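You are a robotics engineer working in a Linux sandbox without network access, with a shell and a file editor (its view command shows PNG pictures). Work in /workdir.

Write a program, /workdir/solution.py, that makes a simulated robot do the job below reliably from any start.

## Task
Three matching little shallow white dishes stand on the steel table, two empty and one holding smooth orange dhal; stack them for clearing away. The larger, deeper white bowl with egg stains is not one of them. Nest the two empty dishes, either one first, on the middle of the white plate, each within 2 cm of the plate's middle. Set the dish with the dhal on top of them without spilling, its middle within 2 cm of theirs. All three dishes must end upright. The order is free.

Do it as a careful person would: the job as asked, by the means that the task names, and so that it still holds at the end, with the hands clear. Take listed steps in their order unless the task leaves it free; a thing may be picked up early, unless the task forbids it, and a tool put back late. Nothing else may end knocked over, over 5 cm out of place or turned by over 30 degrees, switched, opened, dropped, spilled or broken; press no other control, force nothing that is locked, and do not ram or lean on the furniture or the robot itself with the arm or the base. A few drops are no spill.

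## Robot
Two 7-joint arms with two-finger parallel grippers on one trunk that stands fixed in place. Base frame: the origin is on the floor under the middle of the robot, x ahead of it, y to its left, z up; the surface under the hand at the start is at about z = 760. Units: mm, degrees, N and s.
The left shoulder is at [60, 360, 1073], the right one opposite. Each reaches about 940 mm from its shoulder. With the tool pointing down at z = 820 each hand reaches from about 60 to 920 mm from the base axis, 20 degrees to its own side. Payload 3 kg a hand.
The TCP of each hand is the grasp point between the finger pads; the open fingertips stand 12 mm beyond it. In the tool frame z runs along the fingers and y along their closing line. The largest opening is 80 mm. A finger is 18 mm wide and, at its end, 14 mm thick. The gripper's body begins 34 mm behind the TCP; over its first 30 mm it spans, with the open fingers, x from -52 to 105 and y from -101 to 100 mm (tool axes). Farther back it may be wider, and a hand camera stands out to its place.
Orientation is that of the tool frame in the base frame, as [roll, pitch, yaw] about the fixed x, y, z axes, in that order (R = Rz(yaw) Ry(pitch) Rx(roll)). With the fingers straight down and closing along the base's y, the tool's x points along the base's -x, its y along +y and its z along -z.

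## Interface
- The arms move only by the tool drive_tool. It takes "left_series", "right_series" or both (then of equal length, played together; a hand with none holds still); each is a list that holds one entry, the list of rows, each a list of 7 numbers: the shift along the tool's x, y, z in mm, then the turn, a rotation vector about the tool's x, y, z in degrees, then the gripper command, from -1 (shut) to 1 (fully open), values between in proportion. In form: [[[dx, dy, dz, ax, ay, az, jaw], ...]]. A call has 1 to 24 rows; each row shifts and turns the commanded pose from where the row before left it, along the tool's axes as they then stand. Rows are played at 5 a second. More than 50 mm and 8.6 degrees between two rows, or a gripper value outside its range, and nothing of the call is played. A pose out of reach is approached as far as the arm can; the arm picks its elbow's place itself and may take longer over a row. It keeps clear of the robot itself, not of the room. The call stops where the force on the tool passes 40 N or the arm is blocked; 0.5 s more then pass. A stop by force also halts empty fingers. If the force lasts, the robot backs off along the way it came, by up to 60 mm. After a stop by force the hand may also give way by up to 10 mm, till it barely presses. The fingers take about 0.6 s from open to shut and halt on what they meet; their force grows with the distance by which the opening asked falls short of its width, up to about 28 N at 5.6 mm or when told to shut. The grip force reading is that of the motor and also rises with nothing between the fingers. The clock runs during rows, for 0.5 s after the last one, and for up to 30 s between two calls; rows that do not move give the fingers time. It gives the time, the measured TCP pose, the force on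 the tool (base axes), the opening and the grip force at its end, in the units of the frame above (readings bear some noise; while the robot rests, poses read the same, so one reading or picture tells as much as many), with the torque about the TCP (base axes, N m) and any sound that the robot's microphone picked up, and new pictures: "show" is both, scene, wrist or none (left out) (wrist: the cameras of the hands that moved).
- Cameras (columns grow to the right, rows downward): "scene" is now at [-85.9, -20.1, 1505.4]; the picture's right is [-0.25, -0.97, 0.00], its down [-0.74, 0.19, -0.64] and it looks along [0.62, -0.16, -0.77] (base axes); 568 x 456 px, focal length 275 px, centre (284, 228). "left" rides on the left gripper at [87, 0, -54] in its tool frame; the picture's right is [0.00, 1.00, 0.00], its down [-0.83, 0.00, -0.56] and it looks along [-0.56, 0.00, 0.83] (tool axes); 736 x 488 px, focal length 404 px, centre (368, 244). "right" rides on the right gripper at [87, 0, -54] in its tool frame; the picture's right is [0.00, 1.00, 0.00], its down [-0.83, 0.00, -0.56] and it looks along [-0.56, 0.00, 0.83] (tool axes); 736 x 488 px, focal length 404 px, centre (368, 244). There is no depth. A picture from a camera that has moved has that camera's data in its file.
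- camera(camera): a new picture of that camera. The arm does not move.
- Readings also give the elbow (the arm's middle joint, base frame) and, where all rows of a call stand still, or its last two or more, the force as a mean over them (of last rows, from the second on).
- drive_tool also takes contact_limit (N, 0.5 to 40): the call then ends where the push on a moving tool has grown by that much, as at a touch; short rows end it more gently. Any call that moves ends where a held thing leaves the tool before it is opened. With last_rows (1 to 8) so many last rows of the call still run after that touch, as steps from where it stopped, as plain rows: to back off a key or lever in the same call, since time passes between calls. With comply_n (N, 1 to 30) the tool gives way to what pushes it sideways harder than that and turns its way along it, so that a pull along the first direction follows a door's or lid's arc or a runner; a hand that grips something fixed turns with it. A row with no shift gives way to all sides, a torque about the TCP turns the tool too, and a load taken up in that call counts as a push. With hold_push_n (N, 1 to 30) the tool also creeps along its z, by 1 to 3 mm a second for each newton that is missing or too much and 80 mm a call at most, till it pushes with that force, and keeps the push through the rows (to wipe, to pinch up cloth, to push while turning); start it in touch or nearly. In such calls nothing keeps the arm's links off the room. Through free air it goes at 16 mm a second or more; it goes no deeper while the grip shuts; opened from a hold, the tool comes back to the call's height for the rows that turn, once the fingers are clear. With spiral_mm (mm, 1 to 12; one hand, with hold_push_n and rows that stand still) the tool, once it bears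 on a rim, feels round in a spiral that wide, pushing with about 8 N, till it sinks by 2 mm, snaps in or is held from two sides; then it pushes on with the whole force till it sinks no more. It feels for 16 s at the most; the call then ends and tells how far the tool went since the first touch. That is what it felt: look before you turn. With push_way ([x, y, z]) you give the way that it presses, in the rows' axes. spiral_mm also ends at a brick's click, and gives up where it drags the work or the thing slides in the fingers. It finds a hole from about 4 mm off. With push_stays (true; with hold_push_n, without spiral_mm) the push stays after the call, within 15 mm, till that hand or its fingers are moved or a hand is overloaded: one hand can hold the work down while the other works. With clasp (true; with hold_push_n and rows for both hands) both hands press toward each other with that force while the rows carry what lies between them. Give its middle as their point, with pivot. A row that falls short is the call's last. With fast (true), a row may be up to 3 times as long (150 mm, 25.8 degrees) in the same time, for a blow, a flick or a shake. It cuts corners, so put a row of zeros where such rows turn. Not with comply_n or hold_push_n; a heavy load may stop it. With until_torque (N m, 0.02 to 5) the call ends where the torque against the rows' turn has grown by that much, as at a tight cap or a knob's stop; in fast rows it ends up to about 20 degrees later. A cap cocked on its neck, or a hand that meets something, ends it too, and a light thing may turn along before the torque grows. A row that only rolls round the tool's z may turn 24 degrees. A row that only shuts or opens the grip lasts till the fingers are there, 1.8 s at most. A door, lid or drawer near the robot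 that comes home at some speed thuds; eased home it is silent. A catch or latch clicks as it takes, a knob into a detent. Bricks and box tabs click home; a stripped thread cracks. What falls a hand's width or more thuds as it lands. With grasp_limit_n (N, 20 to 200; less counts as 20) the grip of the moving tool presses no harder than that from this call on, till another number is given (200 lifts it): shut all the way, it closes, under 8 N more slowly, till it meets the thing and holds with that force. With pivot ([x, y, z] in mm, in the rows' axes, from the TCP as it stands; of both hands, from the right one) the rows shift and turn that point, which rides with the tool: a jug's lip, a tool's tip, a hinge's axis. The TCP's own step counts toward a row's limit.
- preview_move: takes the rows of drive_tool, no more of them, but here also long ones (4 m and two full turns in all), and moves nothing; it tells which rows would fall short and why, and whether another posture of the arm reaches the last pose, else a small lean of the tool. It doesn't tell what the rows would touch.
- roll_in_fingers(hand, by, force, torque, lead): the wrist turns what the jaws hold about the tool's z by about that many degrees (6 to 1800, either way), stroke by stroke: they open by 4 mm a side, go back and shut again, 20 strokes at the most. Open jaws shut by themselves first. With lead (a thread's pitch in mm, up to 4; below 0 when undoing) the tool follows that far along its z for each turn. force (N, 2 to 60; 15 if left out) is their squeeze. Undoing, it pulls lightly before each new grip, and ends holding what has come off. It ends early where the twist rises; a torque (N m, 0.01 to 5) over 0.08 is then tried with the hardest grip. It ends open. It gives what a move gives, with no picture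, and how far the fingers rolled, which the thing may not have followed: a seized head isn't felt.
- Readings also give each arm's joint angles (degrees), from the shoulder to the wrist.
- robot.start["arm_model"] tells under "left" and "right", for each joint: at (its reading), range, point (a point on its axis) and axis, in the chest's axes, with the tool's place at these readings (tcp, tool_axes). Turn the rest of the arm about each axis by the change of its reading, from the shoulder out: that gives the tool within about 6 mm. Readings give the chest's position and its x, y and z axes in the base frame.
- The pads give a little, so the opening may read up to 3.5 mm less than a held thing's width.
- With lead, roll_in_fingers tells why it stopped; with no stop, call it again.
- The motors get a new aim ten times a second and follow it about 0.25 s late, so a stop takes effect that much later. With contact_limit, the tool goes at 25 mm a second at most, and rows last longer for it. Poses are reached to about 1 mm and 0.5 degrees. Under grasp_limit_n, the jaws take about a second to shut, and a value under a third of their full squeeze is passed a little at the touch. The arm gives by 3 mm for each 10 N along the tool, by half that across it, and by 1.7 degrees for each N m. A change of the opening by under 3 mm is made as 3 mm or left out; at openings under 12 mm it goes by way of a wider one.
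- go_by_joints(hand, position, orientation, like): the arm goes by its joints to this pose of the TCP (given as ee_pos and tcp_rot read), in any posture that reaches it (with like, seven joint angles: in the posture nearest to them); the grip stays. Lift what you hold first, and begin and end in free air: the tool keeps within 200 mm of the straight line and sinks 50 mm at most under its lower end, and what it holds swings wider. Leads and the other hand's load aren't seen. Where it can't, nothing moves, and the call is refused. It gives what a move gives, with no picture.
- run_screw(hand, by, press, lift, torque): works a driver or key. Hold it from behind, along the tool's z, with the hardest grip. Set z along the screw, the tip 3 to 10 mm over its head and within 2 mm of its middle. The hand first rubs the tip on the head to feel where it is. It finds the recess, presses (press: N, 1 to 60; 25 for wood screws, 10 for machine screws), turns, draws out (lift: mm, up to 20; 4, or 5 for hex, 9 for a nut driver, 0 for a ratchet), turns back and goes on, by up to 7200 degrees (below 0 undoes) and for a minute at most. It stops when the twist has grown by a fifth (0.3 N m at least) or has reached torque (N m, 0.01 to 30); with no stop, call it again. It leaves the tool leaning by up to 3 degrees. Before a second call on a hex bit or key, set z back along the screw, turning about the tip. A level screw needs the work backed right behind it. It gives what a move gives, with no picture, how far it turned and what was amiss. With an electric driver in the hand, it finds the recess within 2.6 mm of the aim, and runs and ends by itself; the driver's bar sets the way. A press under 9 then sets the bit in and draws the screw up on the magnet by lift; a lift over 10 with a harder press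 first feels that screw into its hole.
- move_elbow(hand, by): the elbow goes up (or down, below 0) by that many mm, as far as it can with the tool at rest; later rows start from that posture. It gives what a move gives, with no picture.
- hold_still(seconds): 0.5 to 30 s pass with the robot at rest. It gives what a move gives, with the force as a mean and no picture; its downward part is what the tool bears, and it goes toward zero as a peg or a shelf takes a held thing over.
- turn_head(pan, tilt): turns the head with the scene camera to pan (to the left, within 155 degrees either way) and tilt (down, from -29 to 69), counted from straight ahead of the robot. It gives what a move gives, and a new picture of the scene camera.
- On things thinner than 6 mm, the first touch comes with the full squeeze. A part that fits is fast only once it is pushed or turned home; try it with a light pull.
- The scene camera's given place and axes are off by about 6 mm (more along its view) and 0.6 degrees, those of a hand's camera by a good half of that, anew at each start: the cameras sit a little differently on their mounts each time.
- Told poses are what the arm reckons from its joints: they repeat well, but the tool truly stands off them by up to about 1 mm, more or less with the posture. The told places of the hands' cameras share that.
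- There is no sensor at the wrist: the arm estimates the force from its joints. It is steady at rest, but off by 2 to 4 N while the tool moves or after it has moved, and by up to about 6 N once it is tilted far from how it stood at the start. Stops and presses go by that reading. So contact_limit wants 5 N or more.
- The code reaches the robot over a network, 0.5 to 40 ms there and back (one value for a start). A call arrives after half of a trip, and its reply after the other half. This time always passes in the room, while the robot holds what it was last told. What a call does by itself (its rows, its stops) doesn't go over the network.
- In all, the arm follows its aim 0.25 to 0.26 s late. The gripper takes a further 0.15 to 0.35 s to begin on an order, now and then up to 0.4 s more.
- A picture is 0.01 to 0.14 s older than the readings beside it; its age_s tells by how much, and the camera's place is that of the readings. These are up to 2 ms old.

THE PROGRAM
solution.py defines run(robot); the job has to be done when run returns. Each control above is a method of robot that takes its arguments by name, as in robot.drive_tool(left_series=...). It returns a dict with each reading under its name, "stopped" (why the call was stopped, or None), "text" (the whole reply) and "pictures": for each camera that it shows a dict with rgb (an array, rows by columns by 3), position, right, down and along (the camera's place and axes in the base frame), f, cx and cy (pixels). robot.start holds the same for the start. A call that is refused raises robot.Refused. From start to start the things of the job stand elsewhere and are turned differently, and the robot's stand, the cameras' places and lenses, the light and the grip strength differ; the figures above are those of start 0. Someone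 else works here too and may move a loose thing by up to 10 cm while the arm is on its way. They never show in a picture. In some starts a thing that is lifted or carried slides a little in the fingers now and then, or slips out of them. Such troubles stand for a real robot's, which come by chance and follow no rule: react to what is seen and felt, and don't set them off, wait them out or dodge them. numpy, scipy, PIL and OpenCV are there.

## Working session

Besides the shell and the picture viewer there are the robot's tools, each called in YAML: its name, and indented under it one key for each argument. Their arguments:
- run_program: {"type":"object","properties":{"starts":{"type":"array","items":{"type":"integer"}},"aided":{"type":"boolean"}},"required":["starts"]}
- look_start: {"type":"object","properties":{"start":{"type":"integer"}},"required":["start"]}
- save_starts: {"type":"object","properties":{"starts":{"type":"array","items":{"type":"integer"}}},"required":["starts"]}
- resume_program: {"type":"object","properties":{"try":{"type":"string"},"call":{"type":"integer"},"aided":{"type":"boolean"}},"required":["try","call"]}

Start 0 reads:
time_s: 0.0
left_ee_pos: [497.2, 219.5, 1003.8]
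left_tcp_rot: [180.0, 0.0, -180.0]
left_contact_force: [0.0, 0.0, 0.0]
left_wrist_torque: [0.0, 0.0, 0.0]
left_width: 80.0
left_finger_force: 0.1
left_joint angles: [12.5, -10.1, 5.3, 140.7, 1.2, 49.3, 16.9]
left_elbow: [83.0, 347.0, 1398.0]
right_ee_pos: [525.4, -190.2, 1080.2]
right_tcp_rot: [-180.0, 0.0, -180.0]
right_contact_force: [0.0, 0.0, 0.0]
right_wrist_torque: [0.0, 0.0, 0.0]
right_width: 80.0
right_finger_force: 0.1
right_joint angles: [14.2, -9.3, 5.6, 127.8, 1.0, 61.5, 19.3]
right_elbow: [87.0, -345.0, 1398.0]
chest position: [0.0, -0.0, 1072.8]
chest axes: [[1.0, 0.0, 0.0], [0.0, 1.0, 0.0], [0.0, 0.0, 1.0]]
head pan, tilt: [-14.4, 50.2]
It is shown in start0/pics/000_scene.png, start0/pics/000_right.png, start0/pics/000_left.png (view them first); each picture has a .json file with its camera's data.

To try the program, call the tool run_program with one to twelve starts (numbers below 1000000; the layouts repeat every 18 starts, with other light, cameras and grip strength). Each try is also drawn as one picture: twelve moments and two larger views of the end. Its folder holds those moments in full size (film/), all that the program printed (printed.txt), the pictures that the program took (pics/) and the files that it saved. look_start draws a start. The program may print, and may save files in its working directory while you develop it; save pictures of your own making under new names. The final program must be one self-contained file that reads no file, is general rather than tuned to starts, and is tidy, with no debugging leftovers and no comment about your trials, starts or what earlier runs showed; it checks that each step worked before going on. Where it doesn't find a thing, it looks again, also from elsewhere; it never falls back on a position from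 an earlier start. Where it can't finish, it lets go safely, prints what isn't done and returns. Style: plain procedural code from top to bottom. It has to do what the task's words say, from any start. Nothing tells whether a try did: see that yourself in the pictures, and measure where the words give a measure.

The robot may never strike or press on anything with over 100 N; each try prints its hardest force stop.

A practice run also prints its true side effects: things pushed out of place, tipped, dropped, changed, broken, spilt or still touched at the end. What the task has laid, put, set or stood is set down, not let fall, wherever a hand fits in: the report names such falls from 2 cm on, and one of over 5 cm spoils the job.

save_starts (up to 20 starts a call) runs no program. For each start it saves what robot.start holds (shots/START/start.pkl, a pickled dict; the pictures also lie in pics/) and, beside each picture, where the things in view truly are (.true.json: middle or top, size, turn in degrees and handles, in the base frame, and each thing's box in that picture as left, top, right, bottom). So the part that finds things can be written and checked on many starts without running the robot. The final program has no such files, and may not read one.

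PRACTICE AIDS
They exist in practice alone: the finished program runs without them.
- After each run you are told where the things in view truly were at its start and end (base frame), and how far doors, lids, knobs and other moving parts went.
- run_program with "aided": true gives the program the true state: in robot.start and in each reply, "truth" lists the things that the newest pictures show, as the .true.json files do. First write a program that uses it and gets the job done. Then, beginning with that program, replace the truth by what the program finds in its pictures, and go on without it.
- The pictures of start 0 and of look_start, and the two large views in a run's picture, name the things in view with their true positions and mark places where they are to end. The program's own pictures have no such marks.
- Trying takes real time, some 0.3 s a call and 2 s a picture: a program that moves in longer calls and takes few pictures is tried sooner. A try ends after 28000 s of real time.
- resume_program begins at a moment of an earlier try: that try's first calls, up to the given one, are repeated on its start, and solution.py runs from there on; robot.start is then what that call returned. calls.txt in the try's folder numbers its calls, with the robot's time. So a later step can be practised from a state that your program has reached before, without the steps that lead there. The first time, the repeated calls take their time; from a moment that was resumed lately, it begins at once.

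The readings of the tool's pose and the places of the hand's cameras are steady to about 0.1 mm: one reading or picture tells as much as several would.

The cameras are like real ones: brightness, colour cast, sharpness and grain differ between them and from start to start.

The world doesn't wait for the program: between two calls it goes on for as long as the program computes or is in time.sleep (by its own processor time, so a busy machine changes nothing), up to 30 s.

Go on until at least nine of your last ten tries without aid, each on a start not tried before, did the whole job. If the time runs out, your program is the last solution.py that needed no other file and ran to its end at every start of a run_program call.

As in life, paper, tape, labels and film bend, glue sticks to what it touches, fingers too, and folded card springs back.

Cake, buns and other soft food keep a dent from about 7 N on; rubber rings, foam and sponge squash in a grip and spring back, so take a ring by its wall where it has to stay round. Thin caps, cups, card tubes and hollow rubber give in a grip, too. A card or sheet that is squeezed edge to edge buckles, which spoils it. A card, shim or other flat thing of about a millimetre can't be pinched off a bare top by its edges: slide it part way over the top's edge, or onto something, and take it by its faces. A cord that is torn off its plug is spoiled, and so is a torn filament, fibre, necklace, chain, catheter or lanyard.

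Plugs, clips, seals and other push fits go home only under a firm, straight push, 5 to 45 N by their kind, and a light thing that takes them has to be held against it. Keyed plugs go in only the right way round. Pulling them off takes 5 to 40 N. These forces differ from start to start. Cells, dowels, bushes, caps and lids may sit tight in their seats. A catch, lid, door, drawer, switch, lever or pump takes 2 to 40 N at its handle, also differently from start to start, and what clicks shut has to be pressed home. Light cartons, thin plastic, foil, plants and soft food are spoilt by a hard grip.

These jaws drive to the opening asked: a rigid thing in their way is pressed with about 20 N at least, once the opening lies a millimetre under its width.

```bash
cd /workdir; ls -laR . | head -50; cat start0/pics/*.json; nproc; python3 -c "import cv2,scipy,numpy;print(cv2.__version__,scipy.__version__,numpy.__version__)"; pip list 2>/dev/null
```

```text
.:
total 16
drwxr-xr-x  4 agent agent 4096 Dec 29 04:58 .
drwxr-xr-x 22 root  root  4096 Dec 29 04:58 ..
drwxr-xr-x  2 agent agent 4096 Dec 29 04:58 pics
drwxr-xr-x  3 agent agent 4096 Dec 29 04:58 start0

./pics:
total 8
drwxr-xr-x 2 agent agent 4096 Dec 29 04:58 .
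drwxr-xr-x 4 agent agent 4096 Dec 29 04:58 ..

./start0:
total 12
drwxr-xr-x 3 agent agent 4096 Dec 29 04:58 .
drwxr-xr-x 4 agent agent 4096 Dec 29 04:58 ..
drwxr-xr-x 2 agent agent 4096 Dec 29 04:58 pics

./start0/pics:
total 1200
drwxr-xr-x 2 agent agent   4096 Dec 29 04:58 .
drwxr-xr-x 3 agent agent   4096 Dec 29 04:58 ..
-rw-r--r-- 1 agent agent    192 Jan  1  1970 000_left.json
-rw-r--r-- 1 agent agent 411090 Jan  1  1970 000_left.png
-rw-r--r-- 1 agent agent    193 Jan  1  1970 000_right.json
-rw-r--r-- 1 agent agent 405179 Jan  1  1970 000_right.png
-rw-r--r-- 1 agent agent    196 Jan  1  1970 000_scene.json
-rw-r--r-- 1 agent agent 385984 Jan  1  1970 000_scene.png
{"position": [410.1, 220.0, 1056.6], "right": [0.0009, 1.0, 0.0018], "down": [0.8269, -0.0018, 0.5623], "along": [0.5623, 0.001, -0.8269], "f": 404.2, "cx": 368.0, "cy": 244.0, "age_s": 0.029}{"position": [439.5, -191.3, 1134.0], "right": [0.0001, 1.0, 0.0013], "down": [0.8268, -0.0008, 0.5625], "along": [0.5625, 0.001, -0.8268], "f": 404.2, "cx": 368.0, "cy": 244.0, "age_s": 0.031}{"position": [-85.9, -20.1, 1505.4], "right": [-0.2489, -0.9685, 0.0], "down": [-0.7439, 0.1912, -0.6404], "along": [0.6202, -0.1594, -0.7681], "f": 274.6, "cx": 284.0, "cy": 228.0, "age_s": 0.02}2
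4.12.0 1.16.1 2.3.5
```

View /workdir/start0/pics/000_scene.png

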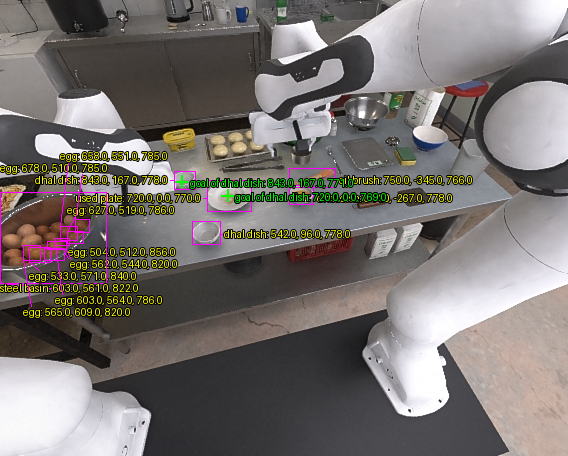

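View /workdir/start0/pics/000_right.png

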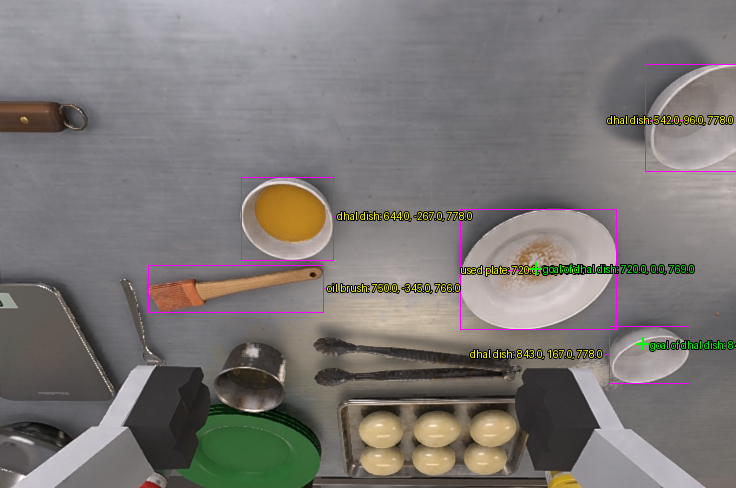

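View /workdir/start0/pics/000_left.png

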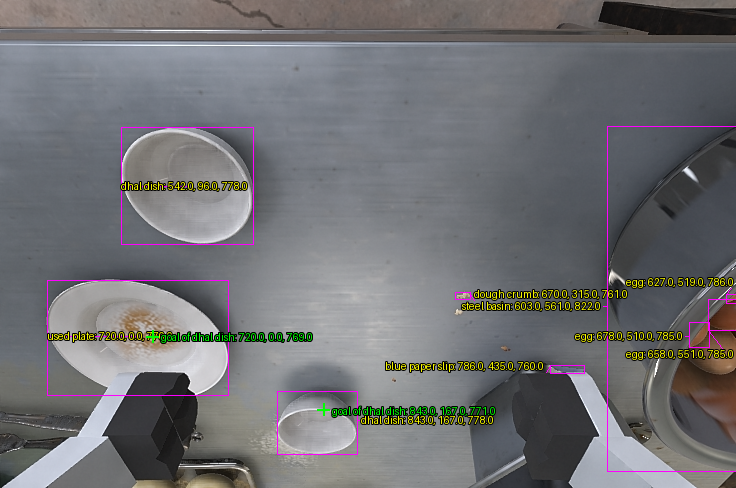

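save_starts:
  starts: [0,1,2,3,4,5,6,7,8,9,10,11,12,13,14,15,16,17]

```text
shots/0: start.pkl, pics/000_scene.true.json, pics/000_right.true.json, pics/000_left.true.json
shots/1: start.pkl, pics/000_scene.true.json, pics/000_right.true.json, pics/000_left.true.json
shots/2: start.pkl, pics/000_scene.true.json, pics/000_right.true.json, pics/000_left.true.json
shots/3: start.pkl, pics/000_scene.true.json, pics/000_right.true.json, pics/000_left.true.json
shots/4: start.pkl, pics/000_scene.true.json, pics/000_right.true.json, pics/000_left.true.json
shots/5: start.pkl, pics/000_scene.true.json, pics/000_right.true.json, pics/000_left.true.json
shots/6: start.pkl, pics/000_scene.true.json, pics/000_right.true.json, pics/000_left.true.json
shots/7: start.pkl, pics/000_scene.true.json, pics/000_right.true.json, pics/000_left.true.json
shots/8: start.pkl, pics/000_scene.true.json, pics/000_right.true.json, pics/000_left.true.json
shots/9: start.pkl, pics/000_scene.true.json, pics/000_right.true.json, pics/000_left.true.json
shots/10: start.pkl, pics/000_scene.true.json, pics/000_right.true.json, pics/000_left.true.json
shots/11: start.pkl, pics/000_scene.true.json, pics/000_right.true.json, pics/000_left.true.json
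shots/12: start.pkl, pics/000_scene.true.json, pics/000_right.true.json, pics/000_left.true.json
shots/13: start.pkl, pics/000_scene.true.json, pics/000_right.true.json, pics/000_left.true.json
shots/14: start.pkl, pics/000_scene.true.json, pics/000_right.true.json, pics/000_left.true.json
shots/15: start.pkl, pics/000_scene.true.json, pics/000_right.true.json, pics/000_left.true.json
shots/16: start.pkl, pics/000_scene.true.json, pics/000_right.true.json, pics/000_left.true.json
shots/17: start.pkl, pics/000_scene.true.json, pics/000_right.true.json, pics/000_left.true.json
```

```bash
cd /workdir; ls shots/0 shots/0/pics; cat shots/0/pics/000_scene.true.json; echo; python3 -c "
import pickle
d=pickle.load(open('shots/0/start.pkl','rb'))
for k,v in d.items():
    if k!='pictures': print(k,':',v)
print({k:{a:(b if a!='rgb' else b.shape) for a,b in v.items()} for k,v in d['pictures'].items()})
"
```

```text
shots/0:
pics
start.pkl

shots/0/pics:
000_left.json
000_left.png
000_left.true.json
000_right.json
000_right.png
000_right.true.json
000_scene.json
000_scene.png
000_scene.true.json
{"time_s": 0.0, "things": [{"name": "dhal dish", "centre": [843.0, 167.0, 778.0], "size": [90.0, 88.0, 36.0], "yaw": -19.0, "tilt": 0, "foot_top_z": [760.0, 796.0], "box": [174, 171, 195, 189]}, {"name": "used plate", "centre": [720.0, 0.0, 770.0], "size": [170.0, 167.0, 20.0], "yaw": -91.0, "tilt": 0, "foot_top_z": [760.0, 780.0], "box": [207, 180, 251, 211]}, {"name": "dhal dish", "centre": [542.0, 96.0, 778.0], "size": [90.0, 88.0, 36.0], "yaw": 122.0, "tilt": 0, "foot_top_z": [760.0, 796.0], "box": [192, 221, 220, 244]}, {"name": "dhal dish", "centre": [644.0, -267.0, 778.0], "size": [90.0, 88.0, 36.0], "yaw": 105.0, "tilt": 0, "foot_top_z": [760.0, 796.0], "box": [289, 185, 313, 204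]}, {"name": "dough crumb", "centre": [670.0, 315.0, 761.0], "size": [14.0, 9.0, 3.0], "yaw": -90.0, "tilt": 7, "foot_top_z": [759.0, 763.0]}, {"name": "egg", "centre": [504.0, 512.0, 856.0], "size": [44.0, 44.0, 56.0], "yaw": 1.0, "tilt": 81, "foot_top_z": [822.0, 889.0], "box": [44, 248, 64, 260]}, {"name": "egg", "centre": [562.0, 544.0, 820.0], "size": [44.0, 44.0, 56.0], "yaw": 135.0, "tilt": 94, "foot_top_z": [787.0, 853.0], "box": [47, 241, 66, 249]}, {"name": "egg", "centre": [533.0, 571.0, 840.0], "size": [45.0, 45.0, 59.0], "yaw": -20.0, "tilt": 90, "foot_top_z": [816.0, 864.0], "box": [29, 247, 50, 262]}, {"name": "egg", "centre": [627.0, 519.0, 786.0], "size": [44.0, 44.0, 56.0], "yaw": -135.0, "tilt": 88, "foot_top_z": [756.0, 816.0], "box": [67, 231, 83, 243]}, {"name": "steel basin", "centre": [603.0, 561.0, 822.0], "size": [310.0, 310.0, 125.0], "yaw": -90.0, "tilt": 0, "foot_top_z": [760.0, 885.0], "box": [0, 192, 106, 283]}, {"name": "egg", "centre": [678.0, 510.0, 785.0], "size": [44.0, 44.0, 56.0], "yaw": 119.0, "tilt": 89, "foot_top_z": [755.0, 816.0], "box": [75, 219, 89, 232]}, {"name": "egg", "centre": [603.0, 564.0, 786.0], "size": [44.0, 44.0, 56.0], "yaw": 80.0, "tilt": 92, "foot_top_z": [758.0, 813.0], "box": [55, 238, 69, 245]}, {"name": "oil brush", "centre": [750.0, -345.0, 766.0], "size": [206.0, 36.0, 11.0], "yaw": -78.0, "tilt": 0, "foot_top_z": [760.0, 771.0], "handles": [[742.0, -307.0, 765.0]], "box": [289, 168, 335, 187]}, {"name": "egg", "centre": [658.0, 551.0, 785.0], "size": [44.0, 44.0, 53.0], "yaw": 64.0, "tilt": 90, "foot_top_z": [756.0, 813.0], "box": [60, 226, 77, 240]}, {"name": "blue paper slip", "centre": [786.0, 435.0, 760.0], "corners": [[804.0, 461.0, 760.0], [779.0, 465.0, 760.0], [768.0, 409.0, 760.0], [793.0, 405.0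, 760.0]], "top_z": 760.0, "own_corners": [[779.0, 465.0, 760.0], [768.0, 409.0, 760.0], [793.0, 405.0, 760.0], [804.0, 461.0, 760.0]], "lies_open": 1.0}, {"name": "egg", "centre": [565.0, 609.0, 820.0], "size": [45.0, 45.0, 59.0], "yaw": -18.0, "tilt": 84, "foot_top_z": [786.0, 853.0], "box": [23, 245, 40, 260]}]}
stopped : None
text : time_s: 0.0
left_ee_pos: [497.2, 219.5, 1003.8]
left_tcp_rot: [180.0, 0.0, -180.0]
left_contact_force: [0.0, 0.0, 0.0]
left_wrist_torque: [0.0, 0.0, 0.0]
left_width: 80.0
left_finger_force: 0.1
left_joint angles: [12.5, -10.1, 5.3, 140.7, 1.2, 49.3, 16.9]
left_elbow: [83.0, 347.0, 1398.0]
right_ee_pos: [525.4, -190.2, 1080.2]
right_tcp_rot: [-180.0, 0.0, -180.0]
right_contact_force: [0.0, 0.0, 0.0]
right_wrist_torque: [0.0, 0.0, 0.0]
right_width: 80.0
right_finger_force: 0.1
right_joint angles: [14.2, -9.3, 5.6, 127.8, 1.0, 61.5, 19.3]
right_elbow: [87.0, -345.0, 1398.0]
chest position: [0.0, -0.0, 1072.8]
chest axes: [[1.0, 0.0, 0.0], [0.0, 1.0, 0.0], [0.0, 0.0, 1.0]]
head pan, tilt: [-14.4, 50.2]
time_s : 0.0
left_ee_pos : [497.2, 219.5, 1003.8]
left_tcp_rot : [180.0, 0.0, -180.0]
left_contact_force : [0.0, 0.0, 0.0]
left_wrist_torque : [0.0, 0.0, 0.0]
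left_width : 80.0
left_finger_force : 0.1
left_joint angles : [12.5, -10.1, 5.3, 140.7, 1.2, 49.3, 16.9]
left_elbow : [83.0, 347.0, 1398.0]
right_ee_pos : [525.4, -190.2, 1080.2]
right_tcp_rot : [-180.0, 0.0, -180.0]
right_contact_force : [0.0, 0.0, 0.0]
right_wrist_torque : [0.0, 0.0, 0.0]
right_width : 80.0
right_finger_force : 0.1
right_joint angles : [14.2, -9.3, 5.6, 127.8, 1.0, 61.5, 19.3]
right_elbow : [87.0, -345.0, 1398.0]
chest position : [0.0, -0.0, 1072.8]
chest axes : [[1.0, 0.0, 0.0], [0.0, 1.0, 0.0], [0.0, 0.0, 1.0]]
head pan, tilt : [-14.4, 50.2]
arm_model : {'left': {'at': [12.46, -10.08, 5.32, 140.72, 1.22, 49.33, 16.87], 'range': [[-164.0, 164.0], [-99.0, 99.0], [-164.0, 164.0], [6.0, 174.0], [-164.0, 164.0], [-33.0, 179.0], [-209.0, 119.0]], 'point': [[60.0, 360.0, 0.0], [60.0, 360.0, 0.0], [6.0, 371.9, 311.1], [83.3, 347.0, 325.5], [412.9, 245.1, 137.8], [412.9, 245.1, 137.8], [497.1, 219.5, 30.8]], 'axis': [[0.0, 0.0, -1.0], [0.2157, 0.9765, 0.0], [0.1709, -0.0377, -0.9846], [0.3039, 0.9526, 0.0162], [-0.7257, 0.2204, 0.6518], [0.2907, 0.9568, 0.0001], [0.0001, -0.0002, 1.0]], 'slides': [False, False, False, False, False, False, False], 'tcp': [497.1, 219.5, -69.2], 'tool_axes': [[-1.0, 0.0006, 0.0001], [0.0006, 1.0, 0.0002], [-0.0001, 0.0002, -1.0]]}, 'right': {'at': [14.23, -9.3, 5.58, 127.78, 1.01, 61.48, 19.26], 'range': [[-164.0, 164.0], [-99.0, 99.0], [-164.0, 164.0], [6.0, 174.0], [-164.0, 164.0], [-33.0, 179.0], [-209.0, 119.0]], 'point': [[60.0, -360.0, 0.0], [60.0, -360.0, 0.0], [10.5, -372.5, 311.8], [87.1, -344.9, 325.1], [442.3, -219.3, 214.2], [442.3, -219.3, 214.2], [525.4, -190.3, 107.2]], 'axis': [[0.0, 0.0, 1.0], [-0.2458, 0.9693, 0.0], [-0.1566, -0.0397, 0.9869], [-0.3376, 0.9411, -0.0157], [0.8295, 0.2896, -0.4776], [-0.3297, 0.9441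, -0.0002], [0.0, -0.0002, -1.0]], 'slides': [False, False, False, False, False, False, False], 'tcp': [525.4, -190.3, 7.2], 'tool_axes': [[-1.0, 0.0001, 0.0], [0.0001, 1.0, -0.0002], [0.0, -0.0002, -1.0]]}}
{'scene': {'position': array([ -85.9,  -20.1, 1505.4]), 'right': array([-0.2489, -0.9685,  0.    ]), 'down': array([-0.7439,  0.1912, -0.6404]), 'along': array([ 0.6202, -0.1594, -0.7681]), 'f': 274.6, 'cx': 284.0, 'cy': 228.0, 'age_s': 0.02, 'rgb': (456, 568, 3)}, 'right': {'position': array([ 439.5, -191.3, 1134. ]), 'right': array([1.0e-04, 1.0e+00, 1.3e-03]), 'down': array([ 8.268e-01, -8.000e-04,  5.625e-01]), 'along': array([ 0.5625,  0.001 , -0.8268]), 'f': 404.2, 'cx': 368.0, 'cy': 244.0, 'age_s': 0.031, 'rgb': (488, 736, 3)}, 'left': {'position': array([ 410.1,  220. , 1056.6]), 'right': array([9.0e-04, 1.0e+00, 1.8e-03]), 'down': array([ 0.8269, -0.0018,  0.5623]), 'along': array([ 0.5623,  0.001 , -0.8269]), 'f': 404.2, 'cx': 368.0, 'cy': 244.0, 'age_s': 0.029, 'rgb': (488, 736, 3)}}
```

```bash
cd /workdir; cat > truth.py <<'E'
import json,pickle,glob
def things(s):
    out=[]
    for c in ['scene','left','right']:
        for t in json.load(open(f'shots/{s}/pics/000_{c}.true.json'))['things']:
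            if not any(u['name']==t['name'] and u['centre']==t['centre'] for u in out): out.append(t)
    return out
def start(s): return pickle.load(open(f'shots/{s}/start.pkl','rb'))
if __name__=='__main__':
  for s in range(18):
    d=start(s)
    print(s,d['left_ee_pos'],d['left_tcp_rot'],d['right_ee_pos'],d['right_tcp_rot'],d['head pan, tilt'],d['chest position'],d['pictures']['scene']['position'],d['pictures']['scene']['f'],d['pictures']['left']['f'])
    for t in sorted(things(s),key=lambda t:t['name']):
        if t['name'] not in('egg',): print('    ',t['name'],t['centre'],t.get('size'),t.get('yaw'),t.get('foot_top_z'))
E
python3 truth.py
python3 -c "
from PIL import Image
for k in range(3):
    im=Image.new('RGB',(568*3,456*2))
    for i in range(6):
        im.paste(Image.open(f'shots/{k*6+i}/pics/000_scene.png'),((i%3)*568,(i//3)*456))
    im.save(f'm_scene{k}.png')
"
```

```text
0 [497.2, 219.5, 1003.8] [180.0, 0.0, -180.0] [525.4, -190.2, 1080.2] [-180.0, 0.0, -180.0] [-14.4, 50.2] [0.0, -0.0, 1072.8] [ -85.9  -20.1 1505.4] 274.6 404.2
     blue paper slip [786.0, 435.0, 760.0] None None None
     dhal dish [843.0, 167.0, 778.0] [90.0, 88.0, 36.0] -19.0 [760.0, 796.0]
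     dhal dish [542.0, 96.0, 778.0] [90.0, 88.0, 36.0] 122.0 [760.0, 796.0]
     dhal dish [644.0, -267.0, 778.0] [90.0, 88.0, 36.0] 105.0 [760.0, 796.0]
     dough crumb [670.0, 315.0, 761.0] [14.0, 9.0, 3.0] -90.0 [759.0, 763.0]
     oil brush [750.0, -345.0, 766.0] [206.0, 36.0, 11.0] -78.0 [760.0, 771.0]
     steel basin [603.0, 561.0, 822.0] [310.0, 310.0, 125.0] -90.0 [760.0, 885.0]
     used plate [720.0, 0.0, 770.0] [170.0, 167.0, 20.0] -91.0 [760.0, 780.0]
1 [549.5, 306.9, 1059.1] [-180.0, 0.0, 179.9] [488.2, -211.5, 1001.5] [180.0, 0.0, 180.0] [-9.1, 52.1] [-0.0, 0.1, 1072.9] [ -86.4  -12.4 1502.6] 270.6 404.2
     dhal dish [821.0, 146.0, 778.0] [90.0, 88.0, 36.0] 166.0 [760.0, 796.0]
     dhal dish [518.0, 105.0, 778.0] [90.0, 88.0, 36.0] -8.0 [760.0, 796.0]
     dhal dish [510.0, -129.0, 778.0] [90.0, 88.0, 36.0] -7.0 [760.0, 796.0]
     dough crumb [670.0, 315.0, 761.0] [14.0, 9.0, 3.0] -90.0 [759.0, 763.0]
     steel basin [604.0, 561.0, 822.0] [310.0, 310.0, 125.0] -90.0 [760.0, 885.0]
     used plate [762.0, -96.0, 770.0] [170.0, 167.0, 20.0] 85.0 [760.0, 780.0]
2 [457.9, 307.2, 981.3] [180.0, 0.0, 180.0] [552.4, -134.1, 1021.6] [-180.0, 0.0, 180.0] [-11.2, 52.4] [0.0, 0.1, 1073.1] [ -87.2  -15.2 1502.2] 285.5 404.2
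     blue paper slip [636.0, 485.0, 760.0] None None None
     dhal dish [693.0, 218.0, 778.0] [90.0, 88.0, 36.0] -153.0 [760.0, 796.0]
     dhal dish [351.0, 190.0, 778.0] [90.0, 88.0, 36.0] -177.0 [760.0, 796.0]
     dhal dish [439.0, -216.0, 778.0] [90.0, 88.0, 36.0] -106.0 [760.0, 796.0]
     dough crumb [520.0, 365.0, 761.0] [14.0, 9.0, 3.0] -90.0 [759.0, 763.0]
     dough crumb [541.0, 364.0, 761.0] [8.0, 6.0, 2.0] -90.0 [760.0, 762.0]
     fried crumb [595.0, 421.0, 761.0] [11.0, 8.0, 2.0] -90.0 [760.0, 762.0]
     oil brush [600.0, -295.0, 766.0] [206.0, 36.0, 11.0] -78.0 [760.0, 771.0]
     square steel pan [690.0, 476.0, 810.0] [169.0, 153.0, 100.0] -124.0 [760.0, 860.0]
     steel tongs [745.0, -76.0, 775.0] [269.0, 45.0, 30.0] -93.0 [760.0, 790.0]
     used plate [599.0, -12.0, 770.0] [170.0, 167.0, 20.0] 176.0 [760.0, 780.0]
3 [550.3, 258.3, 1049.7] [180.0, 0.0, -180.0] [578.5, -241.6, 1069.9] [180.0, 0.0, 180.0] [-18.6, 56.5] [0.1, -0.0, 1073.0] [ -94.1  -23.6 1496.9] 244.7 404.2
     dhal dish [750.0, 100.0, 778.0] [90.0, 88.0, 36.0] -90.0 [760.0, 796.0]
     dhal dish [515.0, -15.0, 778.0] [90.0, 88.0, 36.0] 45.0 [760.0, 796.0]
     dhal dish [533.0, -284.0, 778.0] [90.0, 88.0, 36.0] 48.0 [760.0, 796.0]
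     dough crumb [670.0, 265.0, 761.0] [14.0, 9.0, 3.0] -90.0 [759.0, 763.0]
     steel basin [604.0, 511.0, 822.0] [310.0, 310.0, 125.0] -90.0 [760.0, 885.0]
     used plate [726.0, -54.0, 770.0] [170.0, 167.0, 20.0] -82.0 [760.0, 780.0]
4 [476.8, 224.0, 992.5] [-180.0, 0.0, -180.0] [520.6, -213.7, 1079.6] [180.0, 0.0, 180.0] [14.4, 56.3] [0.0, -0.1, 1073.0] [ -92.3   18.4 1497.1] 214.1 404.2
     dhal dish [776.0, 135.0, 778.0] [90.0, 88.0, 36.0] 35.0 [760.0, 796.0]
     dhal dish [574.0, 119.0, 778.0] [90.0, 88.0, 36.0] -37.0 [760.0, 796.0]
     dhal dish [537.0, -54.0, 778.0] [90.0, 88.0, 36.0] -140.0 [760.0, 796.0]
     dough crumb [670.0, 315.0, 761.0] [14.0, 9.0, 3.0] -90.0 [759.0, 763.0]
     oil brush [750.0, -345.0, 766.0] [206.0, 36.0, 11.0] -78.0 [760.0, 771.0]
     steel basin [604.0, 561.0, 822.0] [310.0, 310.0, 125.0] -90.0 [760.0, 885.0]
     used plate [754.0, -73.0, 770.0] [170.0, 167.0, 20.0] 2.0 [760.0, 780.0]
5 [600.9, 284.4, 1061.2] [180.0, 0.0, 179.9] [520.3, -203.1, 1016.6] [-180.0, 0.0, -180.0] [2.7, 40.4] [0.1, 0.2, 1073.1] [ -74.9    4.1 1519.9] 232.0 404.2
     dhal dish [785.0, 150.0, 778.0] [90.0, 88.0, 36.0] 99.0 [760.0, 796.0]
     dhal dish [537.0, 63.0, 778.0] [90.0, 88.0, 36.0] 23.0 [760.0, 796.0]
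     dhal dish [515.0, -222.0, 778.0] [90.0, 88.0, 36.0] 19.0 [760.0, 796.0]
     dough crumb [670.0, 315.0, 761.0] [14.0, 9.0, 3.0] -90.0 [759.0, 763.0]
     dough crumb [691.0, 314.0, 761.0] [8.0, 6.0, 2.0] -90.0 [760.0, 762.0]
     used plate [715.0, -138.0, 770.0] [170.0, 167.0, 20.0] 88.0 [760.0, 780.0]
6 [616.6, 186.9, 1018.8] [180.0, 0.0, 179.9] [587.9, -284.4, 1036.7] [-180.0, 0.0, -180.0] [-21.5, 54.9] [0.1, 0.0, 1072.9] [ -93.7  -27.7 1498.9] 259.4 404.2
     blue paper slip [786.0, 385.0, 760.0] None None None
     dhal dish [759.0, 72.0, 778.0] [90.0, 88.0, 36.0] -140.0 [760.0, 796.0]
     dhal dish [519.0, -7.0, 778.0] [90.0, 88.0, 36.0] 29.0 [760.0, 796.0]
     dhal dish [495.0, -385.0, 778.0] [90.0, 88.0, 36.0] -8.0 [760.0, 796.0]
     dough crumb [670.0, 265.0, 761.0] [14.0, 9.0, 3.0] -90.0 [759.0, 763.0]
     dough crumb [691.0, 264.0, 761.0] [8.0, 6.0, 2.0] -90.0 [760.0, 762.0]
     fried crumb [745.0, 321.0, 761.0] [11.0, 8.0, 2.0] -90.0 [760.0, 762.0]
     oil brush [750.0, -395.0, 766.0] [206.0, 36.0, 11.0] -78.0 [760.0, 771.0]
     square steel pan [840.0, 376.0, 810.0] [169.0, 153.0, 100.0] -124.0 [760.0, 860.0]
     steel basin [603.0, 511.0, 822.0] [310.0, 310.0, 125.0] -90.0 [760.0, 885.0]
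     used plate [740.0, -144.0, 770.0] [170.0, 167.0, 20.0] 114.0 [760.0, 780.0]
7 [559.1, 195.6, 1055.7] [180.0, 0.0, -180.0] [532.8, -274.0, 973.3] [180.0, 0.0, 180.0] [-20.7, 40.0] [-0.0, -0.1, 1073.0] [ -80.3  -31.6 1520.6] 239.1 404.2
     dhal dish [812.0, 91.0, 778.0] [90.0, 88.0, 36.0] 15.0 [760.0, 796.0]
     dhal dish [494.0, 8.0, 778.0] [90.0, 88.0, 36.0] 12.0 [760.0, 796.0]
     dhal dish [455.0, -238.0, 778.0] [90.0, 88.0, 36.0] -169.0 [760.0, 796.0]
     dough crumb [620.0, 265.0, 761.0] [14.0, 9.0, 3.0] -90.0 [759.0, 763.0]
     dough crumb [641.0, 264.0, 761.0] [8.0, 6.0, 2.0] -90.0 [760.0, 762.0]
     fried crumb [695.0, 321.0, 761.0] [11.0, 8.0, 2.0] -90.0 [760.0, 762.0]
     oil brush [700.0, -395.0, 766.0] [206.0, 36.0, 11.0] -78.0 [760.0, 771.0]
     square steel pan [790.0, 376.0, 810.0] [169.0, 153.0, 100.0] -124.0 [760.0, 860.0]
     steel oil dish [840.0, -390.0, 784.0] [92.0, 90.0, 48.0] -90.0 [760.0, 808.0]
     steel tongs [845.0, -176.0, 775.0] [269.0, 45.0, 30.0] -93.0 [760.0, 790.0]
     used plate [680.0, -100.0, 770.0] [170.0, 167.0, 20.0] -90.0 [760.0, 780.0]
8 [347.1, 423.2, 1063.4] [-180.0, 0.0, 180.0] [505.5, 91.8, 980.5] [-179.9, -0.1, 179.9] [42.7, 41.7] [-0.1, -0.1, 1073.0] [ -99.1   59.8 1517.9] 228.8 404.2
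     dhal dish [548.0, 865.0, 778.0] [90.0, 88.0, 36.0] -119.0 [760.0, 796.0]
     dhal dish [329.0, 446.0, 778.0] [90.0, 88.0, 36.0] 7.0 [760.0, 796.0]
     dhal dish [600.0, 260.0, 778.0] [90.0, 88.0, 36.0] -130.0 [760.0, 796.0]
     oil brush [810.0, 322.0, 766.0] [206.0, 36.0, 11.0] -33.0 [760.0, 771.0]
     steel turner [848.0, 0.0, 770.0] [321.0, 90.0, 20.0] -45.0 [760.0, 780.0]
     used plate [642.0, 502.0, 770.0] [170.0, 167.0, 20.0] -52.0 [760.0, 780.0]
9 [487.8, 220.8, 1063.1] [-180.0, 0.0, 179.9] [464.1, -244.9, 1007.1] [-180.0, -0.2, -179.8] [-23.1, 47.8] [-0.1, -0.0, 1072.8] [ -87.7  -32.5 1508.8] 233.1 404.2
     dhal dish [887.0, 109.0, 778.0] [90.0, 88.0, 36.0] 46.0 [760.0, 796.0]
     dhal dish [591.0, 81.0, 778.0] [90.0, 88.0, 36.0] 133.0 [760.0, 796.0]
     dhal dish [589.0, -425.0, 778.0] [90.0, 88.0, 36.0] -91.0 [760.0, 796.0]
     dough crumb [720.0, 265.0, 761.0] [14.0, 9.0, 3.0] -90.0 [759.0, 763.0]
     steel basin [654.0, 511.0, 822.0] [310.0, 310.0, 125.0] -90.0 [760.0, 885.0]
     used plate [794.0, -75.0, 770.0] [170.0, 167.0, 20.0] -84.0 [760.0, 780.0]
10 [521.5, 231.3, 983.6] [180.0, 0.0, 179.8] [633.9, -218.4, 988.6] [180.0, 0.0, 180.0] [-11.1, 56.5] [0.0, 0.1, 1072.9] [ -91.6  -14.2 1496.9] 247.8 404.2
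     blue paper slip [736.0, 435.0, 760.0] None None None
     dhal dish [815.0, 158.0, 778.0] [90.0, 88.0, 36.0] -153.0 [760.0, 796.0]
     dhal dish [492.0, 43.0, 778.0] [90.0, 88.0, 36.0] -79.0 [760.0, 796.0]
     dhal dish [491.0, -184.0, 778.0] [90.0, 88.0, 36.0] -10.0 [760.0, 796.0]
     dough crumb [620.0, 315.0, 761.0] [14.0, 9.0, 3.0] -90.0 [759.0, 763.0]
     dough crumb [641.0, 314.0, 761.0] [8.0, 6.0, 2.0] -90.0 [760.0, 762.0]
     fried crumb [695.0, 371.0, 761.0] [11.0, 8.0, 2.0] -90.0 [760.0, 762.0]
     oil brush [700.0, -345.0, 766.0] [206.0, 36.0, 11.0] -78.0 [760.0, 771.0]
     steel oil dish [840.0, -340.0, 784.0] [92.0, 90.0, 48.0] -90.0 [760.0, 808.0]
     steel tongs [845.0, -126.0, 775.0] [269.0, 45.0, 30.0] -93.0 [760.0, 790.0]
     used plate [695.0, -33.0, 770.0] [170.0, 167.0, 20.0] 1.0 [760.0, 780.0]
11 [545.4, 110.9, 1060.0] [180.0, 0.0, 180.0] [542.8, -346.5, 1048.1] [180.0, 0.0, -180.0] [-8.2, 40.5] [0.1, -0.1, 1073.1] [ -75.8  -12.7 1519.8] 246.1 404.2
     dhal dish [696.0, 73.0, 778.0] [90.0, 88.0, 36.0] -164.0 [760.0, 796.0]
     dhal dish [515.0, 2.0, 778.0] [90.0, 88.0, 36.0] 9.0 [760.0, 796.0]
     dhal dish [513.0, -389.0, 778.0] [90.0, 88.0, 36.0] -143.0 [760.0, 796.0]
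     dough crumb [670.0, 265.0, 761.0] [14.0, 9.0, 3.0] -90.0 [759.0, 763.0]
     oil brush [750.0, -395.0, 766.0] [206.0, 36.0, 11.0] -78.0 [760.0, 771.0]
     steel oil dish [890.0, -390.0, 784.0] [92.0, 90.0, 48.0] -90.0 [760.0, 808.0]
     steel turner [550.0, -650.0, 770.0] [321.0, 90.0, 20.0] -90.0 [760.0, 780.0]
     used plate [751.0, -101.0, 770.0] [170.0, 167.0, 20.0] -178.0 [760.0, 780.0]
12 [628.4, 297.8, 980.2] [180.0, 0.0, 180.0] [654.0, -217.4, 992.8] [-180.0, 0.0, 180.0] [-8.5, 42.2] [-0.1, 0.0, 1072.9] [ -77.1  -12.9 1517.1] 259.6 404.2
     blue paper slip [836.0, 485.0, 760.0] None None None
     dhal dish [884.0, 187.0, 778.0] [90.0, 88.0, 36.0] -93.0 [760.0, 796.0]
     dhal dish [587.0, 98.0, 778.0] [90.0, 88.0, 36.0] -155.0 [760.0, 796.0]
     dhal dish [584.0, -310.0, 778.0] [90.0, 88.0, 36.0] 65.0 [760.0, 796.0]
     dough crumb [720.0, 365.0, 761.0] [14.0, 9.0, 3.0] -90.0 [759.0, 763.0]
     dough crumb [741.0, 364.0, 761.0] [8.0, 6.0, 2.0] -90.0 [760.0, 762.0]
     fried crumb [795.0, 421.0, 761.0] [11.0, 8.0, 2.0] -90.0 [760.0, 762.0]
     oil brush [800.0, -295.0, 766.0] [206.0, 36.0, 11.0] -78.0 [760.0, 771.0]
     square steel pan [890.0, 476.0, 810.0] [169.0, 153.0, 100.0] -124.0 [760.0, 860.0]
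     steel basin [654.0, 611.0, 822.0] [310.0, 310.0, 125.0] -90.0 [760.0, 885.0]
     used plate [780.0, 0.0, 770.0] [170.0, 167.0, 20.0] -90.0 [760.0, 780.0]
13 [396.8, 610.6, 1059.1] [180.0, 0.0, -180.0] [532.7, -330.3, 1080.1] [180.0, 0.0, -180.0] [-18.7, 39.2] [-0.1, -0.0, 1072.9] [ -78.6  -28.9 1521.8] 270.3 404.2
     dhal dish [861.0, 60.0, 778.0] [90.0, 88.0, 36.0] 101.0 [760.0, 796.0]
     dhal dish [515.0, -63.0, 778.0] [90.0, 88.0, 36.0] 89.0 [760.0, 796.0]
     dhal dish [545.0, -348.0, 778.0] [90.0, 88.0, 36.0] -81.0 [760.0, 796.0]
     used plate [730.0, -100.0, 770.0] [170.0, 167.0, 20.0] -90.0 [760.0, 780.0]
14 [554.3, 364.3, 1066.1] [-180.0, 0.0, -179.9] [678.6, -147.1, 1058.3] [180.0, 0.0, -180.0] [20.3, 40.5] [0.1, 0.1, 1072.9] [ -80.4   30.9 1519.7] 268.6 404.2
     dhal dish [830.0, 224.0, 778.0] [90.0, 88.0, 36.0] 125.0 [760.0, 796.0]
     dhal dish [479.0, 125.0, 778.0] [90.0, 88.0, 36.0] -142.0 [760.0, 796.0]
     dhal dish [500.0, -59.0, 778.0] [90.0, 88.0, 36.0] 62.0 [760.0, 796.0]
     dough crumb [620.0, 365.0, 761.0] [14.0, 9.0, 3.0] -90.0 [759.0, 763.0]
     dough crumb [641.0, 364.0, 761.0] [8.0, 6.0, 2.0] -90.0 [760.0, 762.0]
     oil brush [700.0, -295.0, 766.0] [206.0, 36.0, 11.0] -78.0 [760.0, 771.0]
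     steel tongs [845.0, -76.0, 775.0] [269.0, 45.0, 30.0] -93.0 [760.0, 790.0]
     used plate [671.0, -26.0, 770.0] [170.0, 167.0, 20.0] -179.0 [760.0, 780.0]
15 [585.7, 319.4, 1000.6] [-180.0, 0.0, -180.0] [545.1, -194.4, 1024.3] [180.0, 0.0, 180.0] [-14.6, 44.2] [0.0, 0.1, 1073.0] [ -80.6  -21.7 1514.2] 220.3 404.2
     blue paper slip [786.0, 485.0, 760.0] None None None
     dhal dish [844.0, 174.0, 778.0] [90.0, 88.0, 36.0] -105.0 [760.0, 796.0]
     dhal dish [567.0, 85.0, 778.0] [90.0, 88.0, 36.0] 135.0 [760.0, 796.0]
     dhal dish [513.0, -222.0, 778.0] [90.0, 88.0, 36.0] -31.0 [760.0, 796.0]
     dough crumb [670.0, 365.0, 761.0] [14.0, 9.0, 3.0] -90.0 [759.0, 763.0]
     dough crumb [691.0, 364.0, 761.0] [8.0, 6.0, 2.0] -90.0 [760.0, 762.0]
     fried crumb [745.0, 421.0, 761.0] [11.0, 8.0, 2.0] -90.0 [760.0, 762.0]
     oil brush [750.0, -295.0, 766.0] [206.0, 36.0, 11.0] -78.0 [760.0, 771.0]
     steel basin [604.0, 611.0, 822.0] [310.0, 310.0, 125.0] -90.0 [760.0, 885.0]
     used plate [730.0, 0.0, 770.0] [170.0, 167.0, 20.0] -90.0 [760.0, 780.0]
16 [627.3, 282.6, 1007.3] [180.0, 0.0, -180.0] [490.4, -163.3, 983.6] [180.0, 0.0, 180.0] [-11.0, 53.8] [0.1, -0.1, 1073.0] [ -88.6  -14.5 1500.5] 239.2 404.2
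     blue paper slip [836.0, 485.0, 760.0] None None None
     dhal dish [831.0, 185.0, 778.0] [90.0, 88.0, 36.0] -51.0 [760.0, 796.0]
     dhal dish [570.0, 47.0, 778.0] [90.0, 88.0, 36.0] 104.0 [760.0, 796.0]
     dhal dish [597.0, -179.0, 778.0] [90.0, 88.0, 36.0] 82.0 [760.0, 796.0]
     dough crumb [720.0, 365.0, 761.0] [14.0, 9.0, 3.0] -90.0 [759.0, 763.0]
     dough crumb [741.0, 364.0, 761.0] [8.0, 6.0, 2.0] -90.0 [760.0, 762.0]
     fried crumb [795.0, 421.0, 761.0] [11.0, 8.0, 2.0] -90.0 [760.0, 762.0]
     square steel pan [890.0, 476.0, 810.0] [169.0, 153.0, 100.0] -124.0 [760.0, 860.0]
     steel basin [654.0, 611.0, 822.0] [310.0, 310.0, 125.0] -90.0 [760.0, 885.0]
     used plate [800.0, -61.0, 770.0] [170.0, 167.0, 20.0] 12.0 [760.0, 780.0]
17 [622.3, 185.6, 993.0] [180.0, 0.0, 180.0] [539.7, -271.8, 980.5] [180.0, 0.0, 179.9] [2.3, 34.9] [0.1, -0.0, 1073.1] [ -71.2    3.8 1528.7] 245.0 404.2
     blue paper slip [836.0, 385.0, 760.0] None None None
     dhal dish [847.0, 58.0, 778.0] [90.0, 88.0, 36.0] -109.0 [760.0, 796.0]
     dhal dish [553.0, -35.0, 778.0] [90.0, 88.0, 36.0] -35.0 [760.0, 796.0]
     dhal dish [611.0, -200.0, 778.0] [90.0, 88.0, 36.0] -73.0 [760.0, 796.0]
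     dough crumb [720.0, 265.0, 761.0] [14.0, 9.0, 3.0] -90.0 [759.0, 763.0]
     dough crumb [741.0, 264.0, 761.0] [8.0, 6.0, 2.0] -90.0 [760.0, 762.0]
     fried crumb [795.0, 321.0, 761.0] [11.0, 8.0, 2.0] -90.0 [760.0, 762.0]
     oil brush [800.0, -395.0, 766.0] [206.0, 36.0, 11.0] -78.0 [760.0, 771.0]
     square steel pan [890.0, 376.0, 810.0] [169.0, 153.0, 100.0] -124.0 [760.0, 860.0]
     steel basin [654.0, 511.0, 822.0] [310.0, 310.0, 125.0] -90.0 [760.0, 885.0]
     used plate [780.0, -100.0, 770.0] [170.0, 167.0, 20.0] -90.0 [760.0, 780.0]
```

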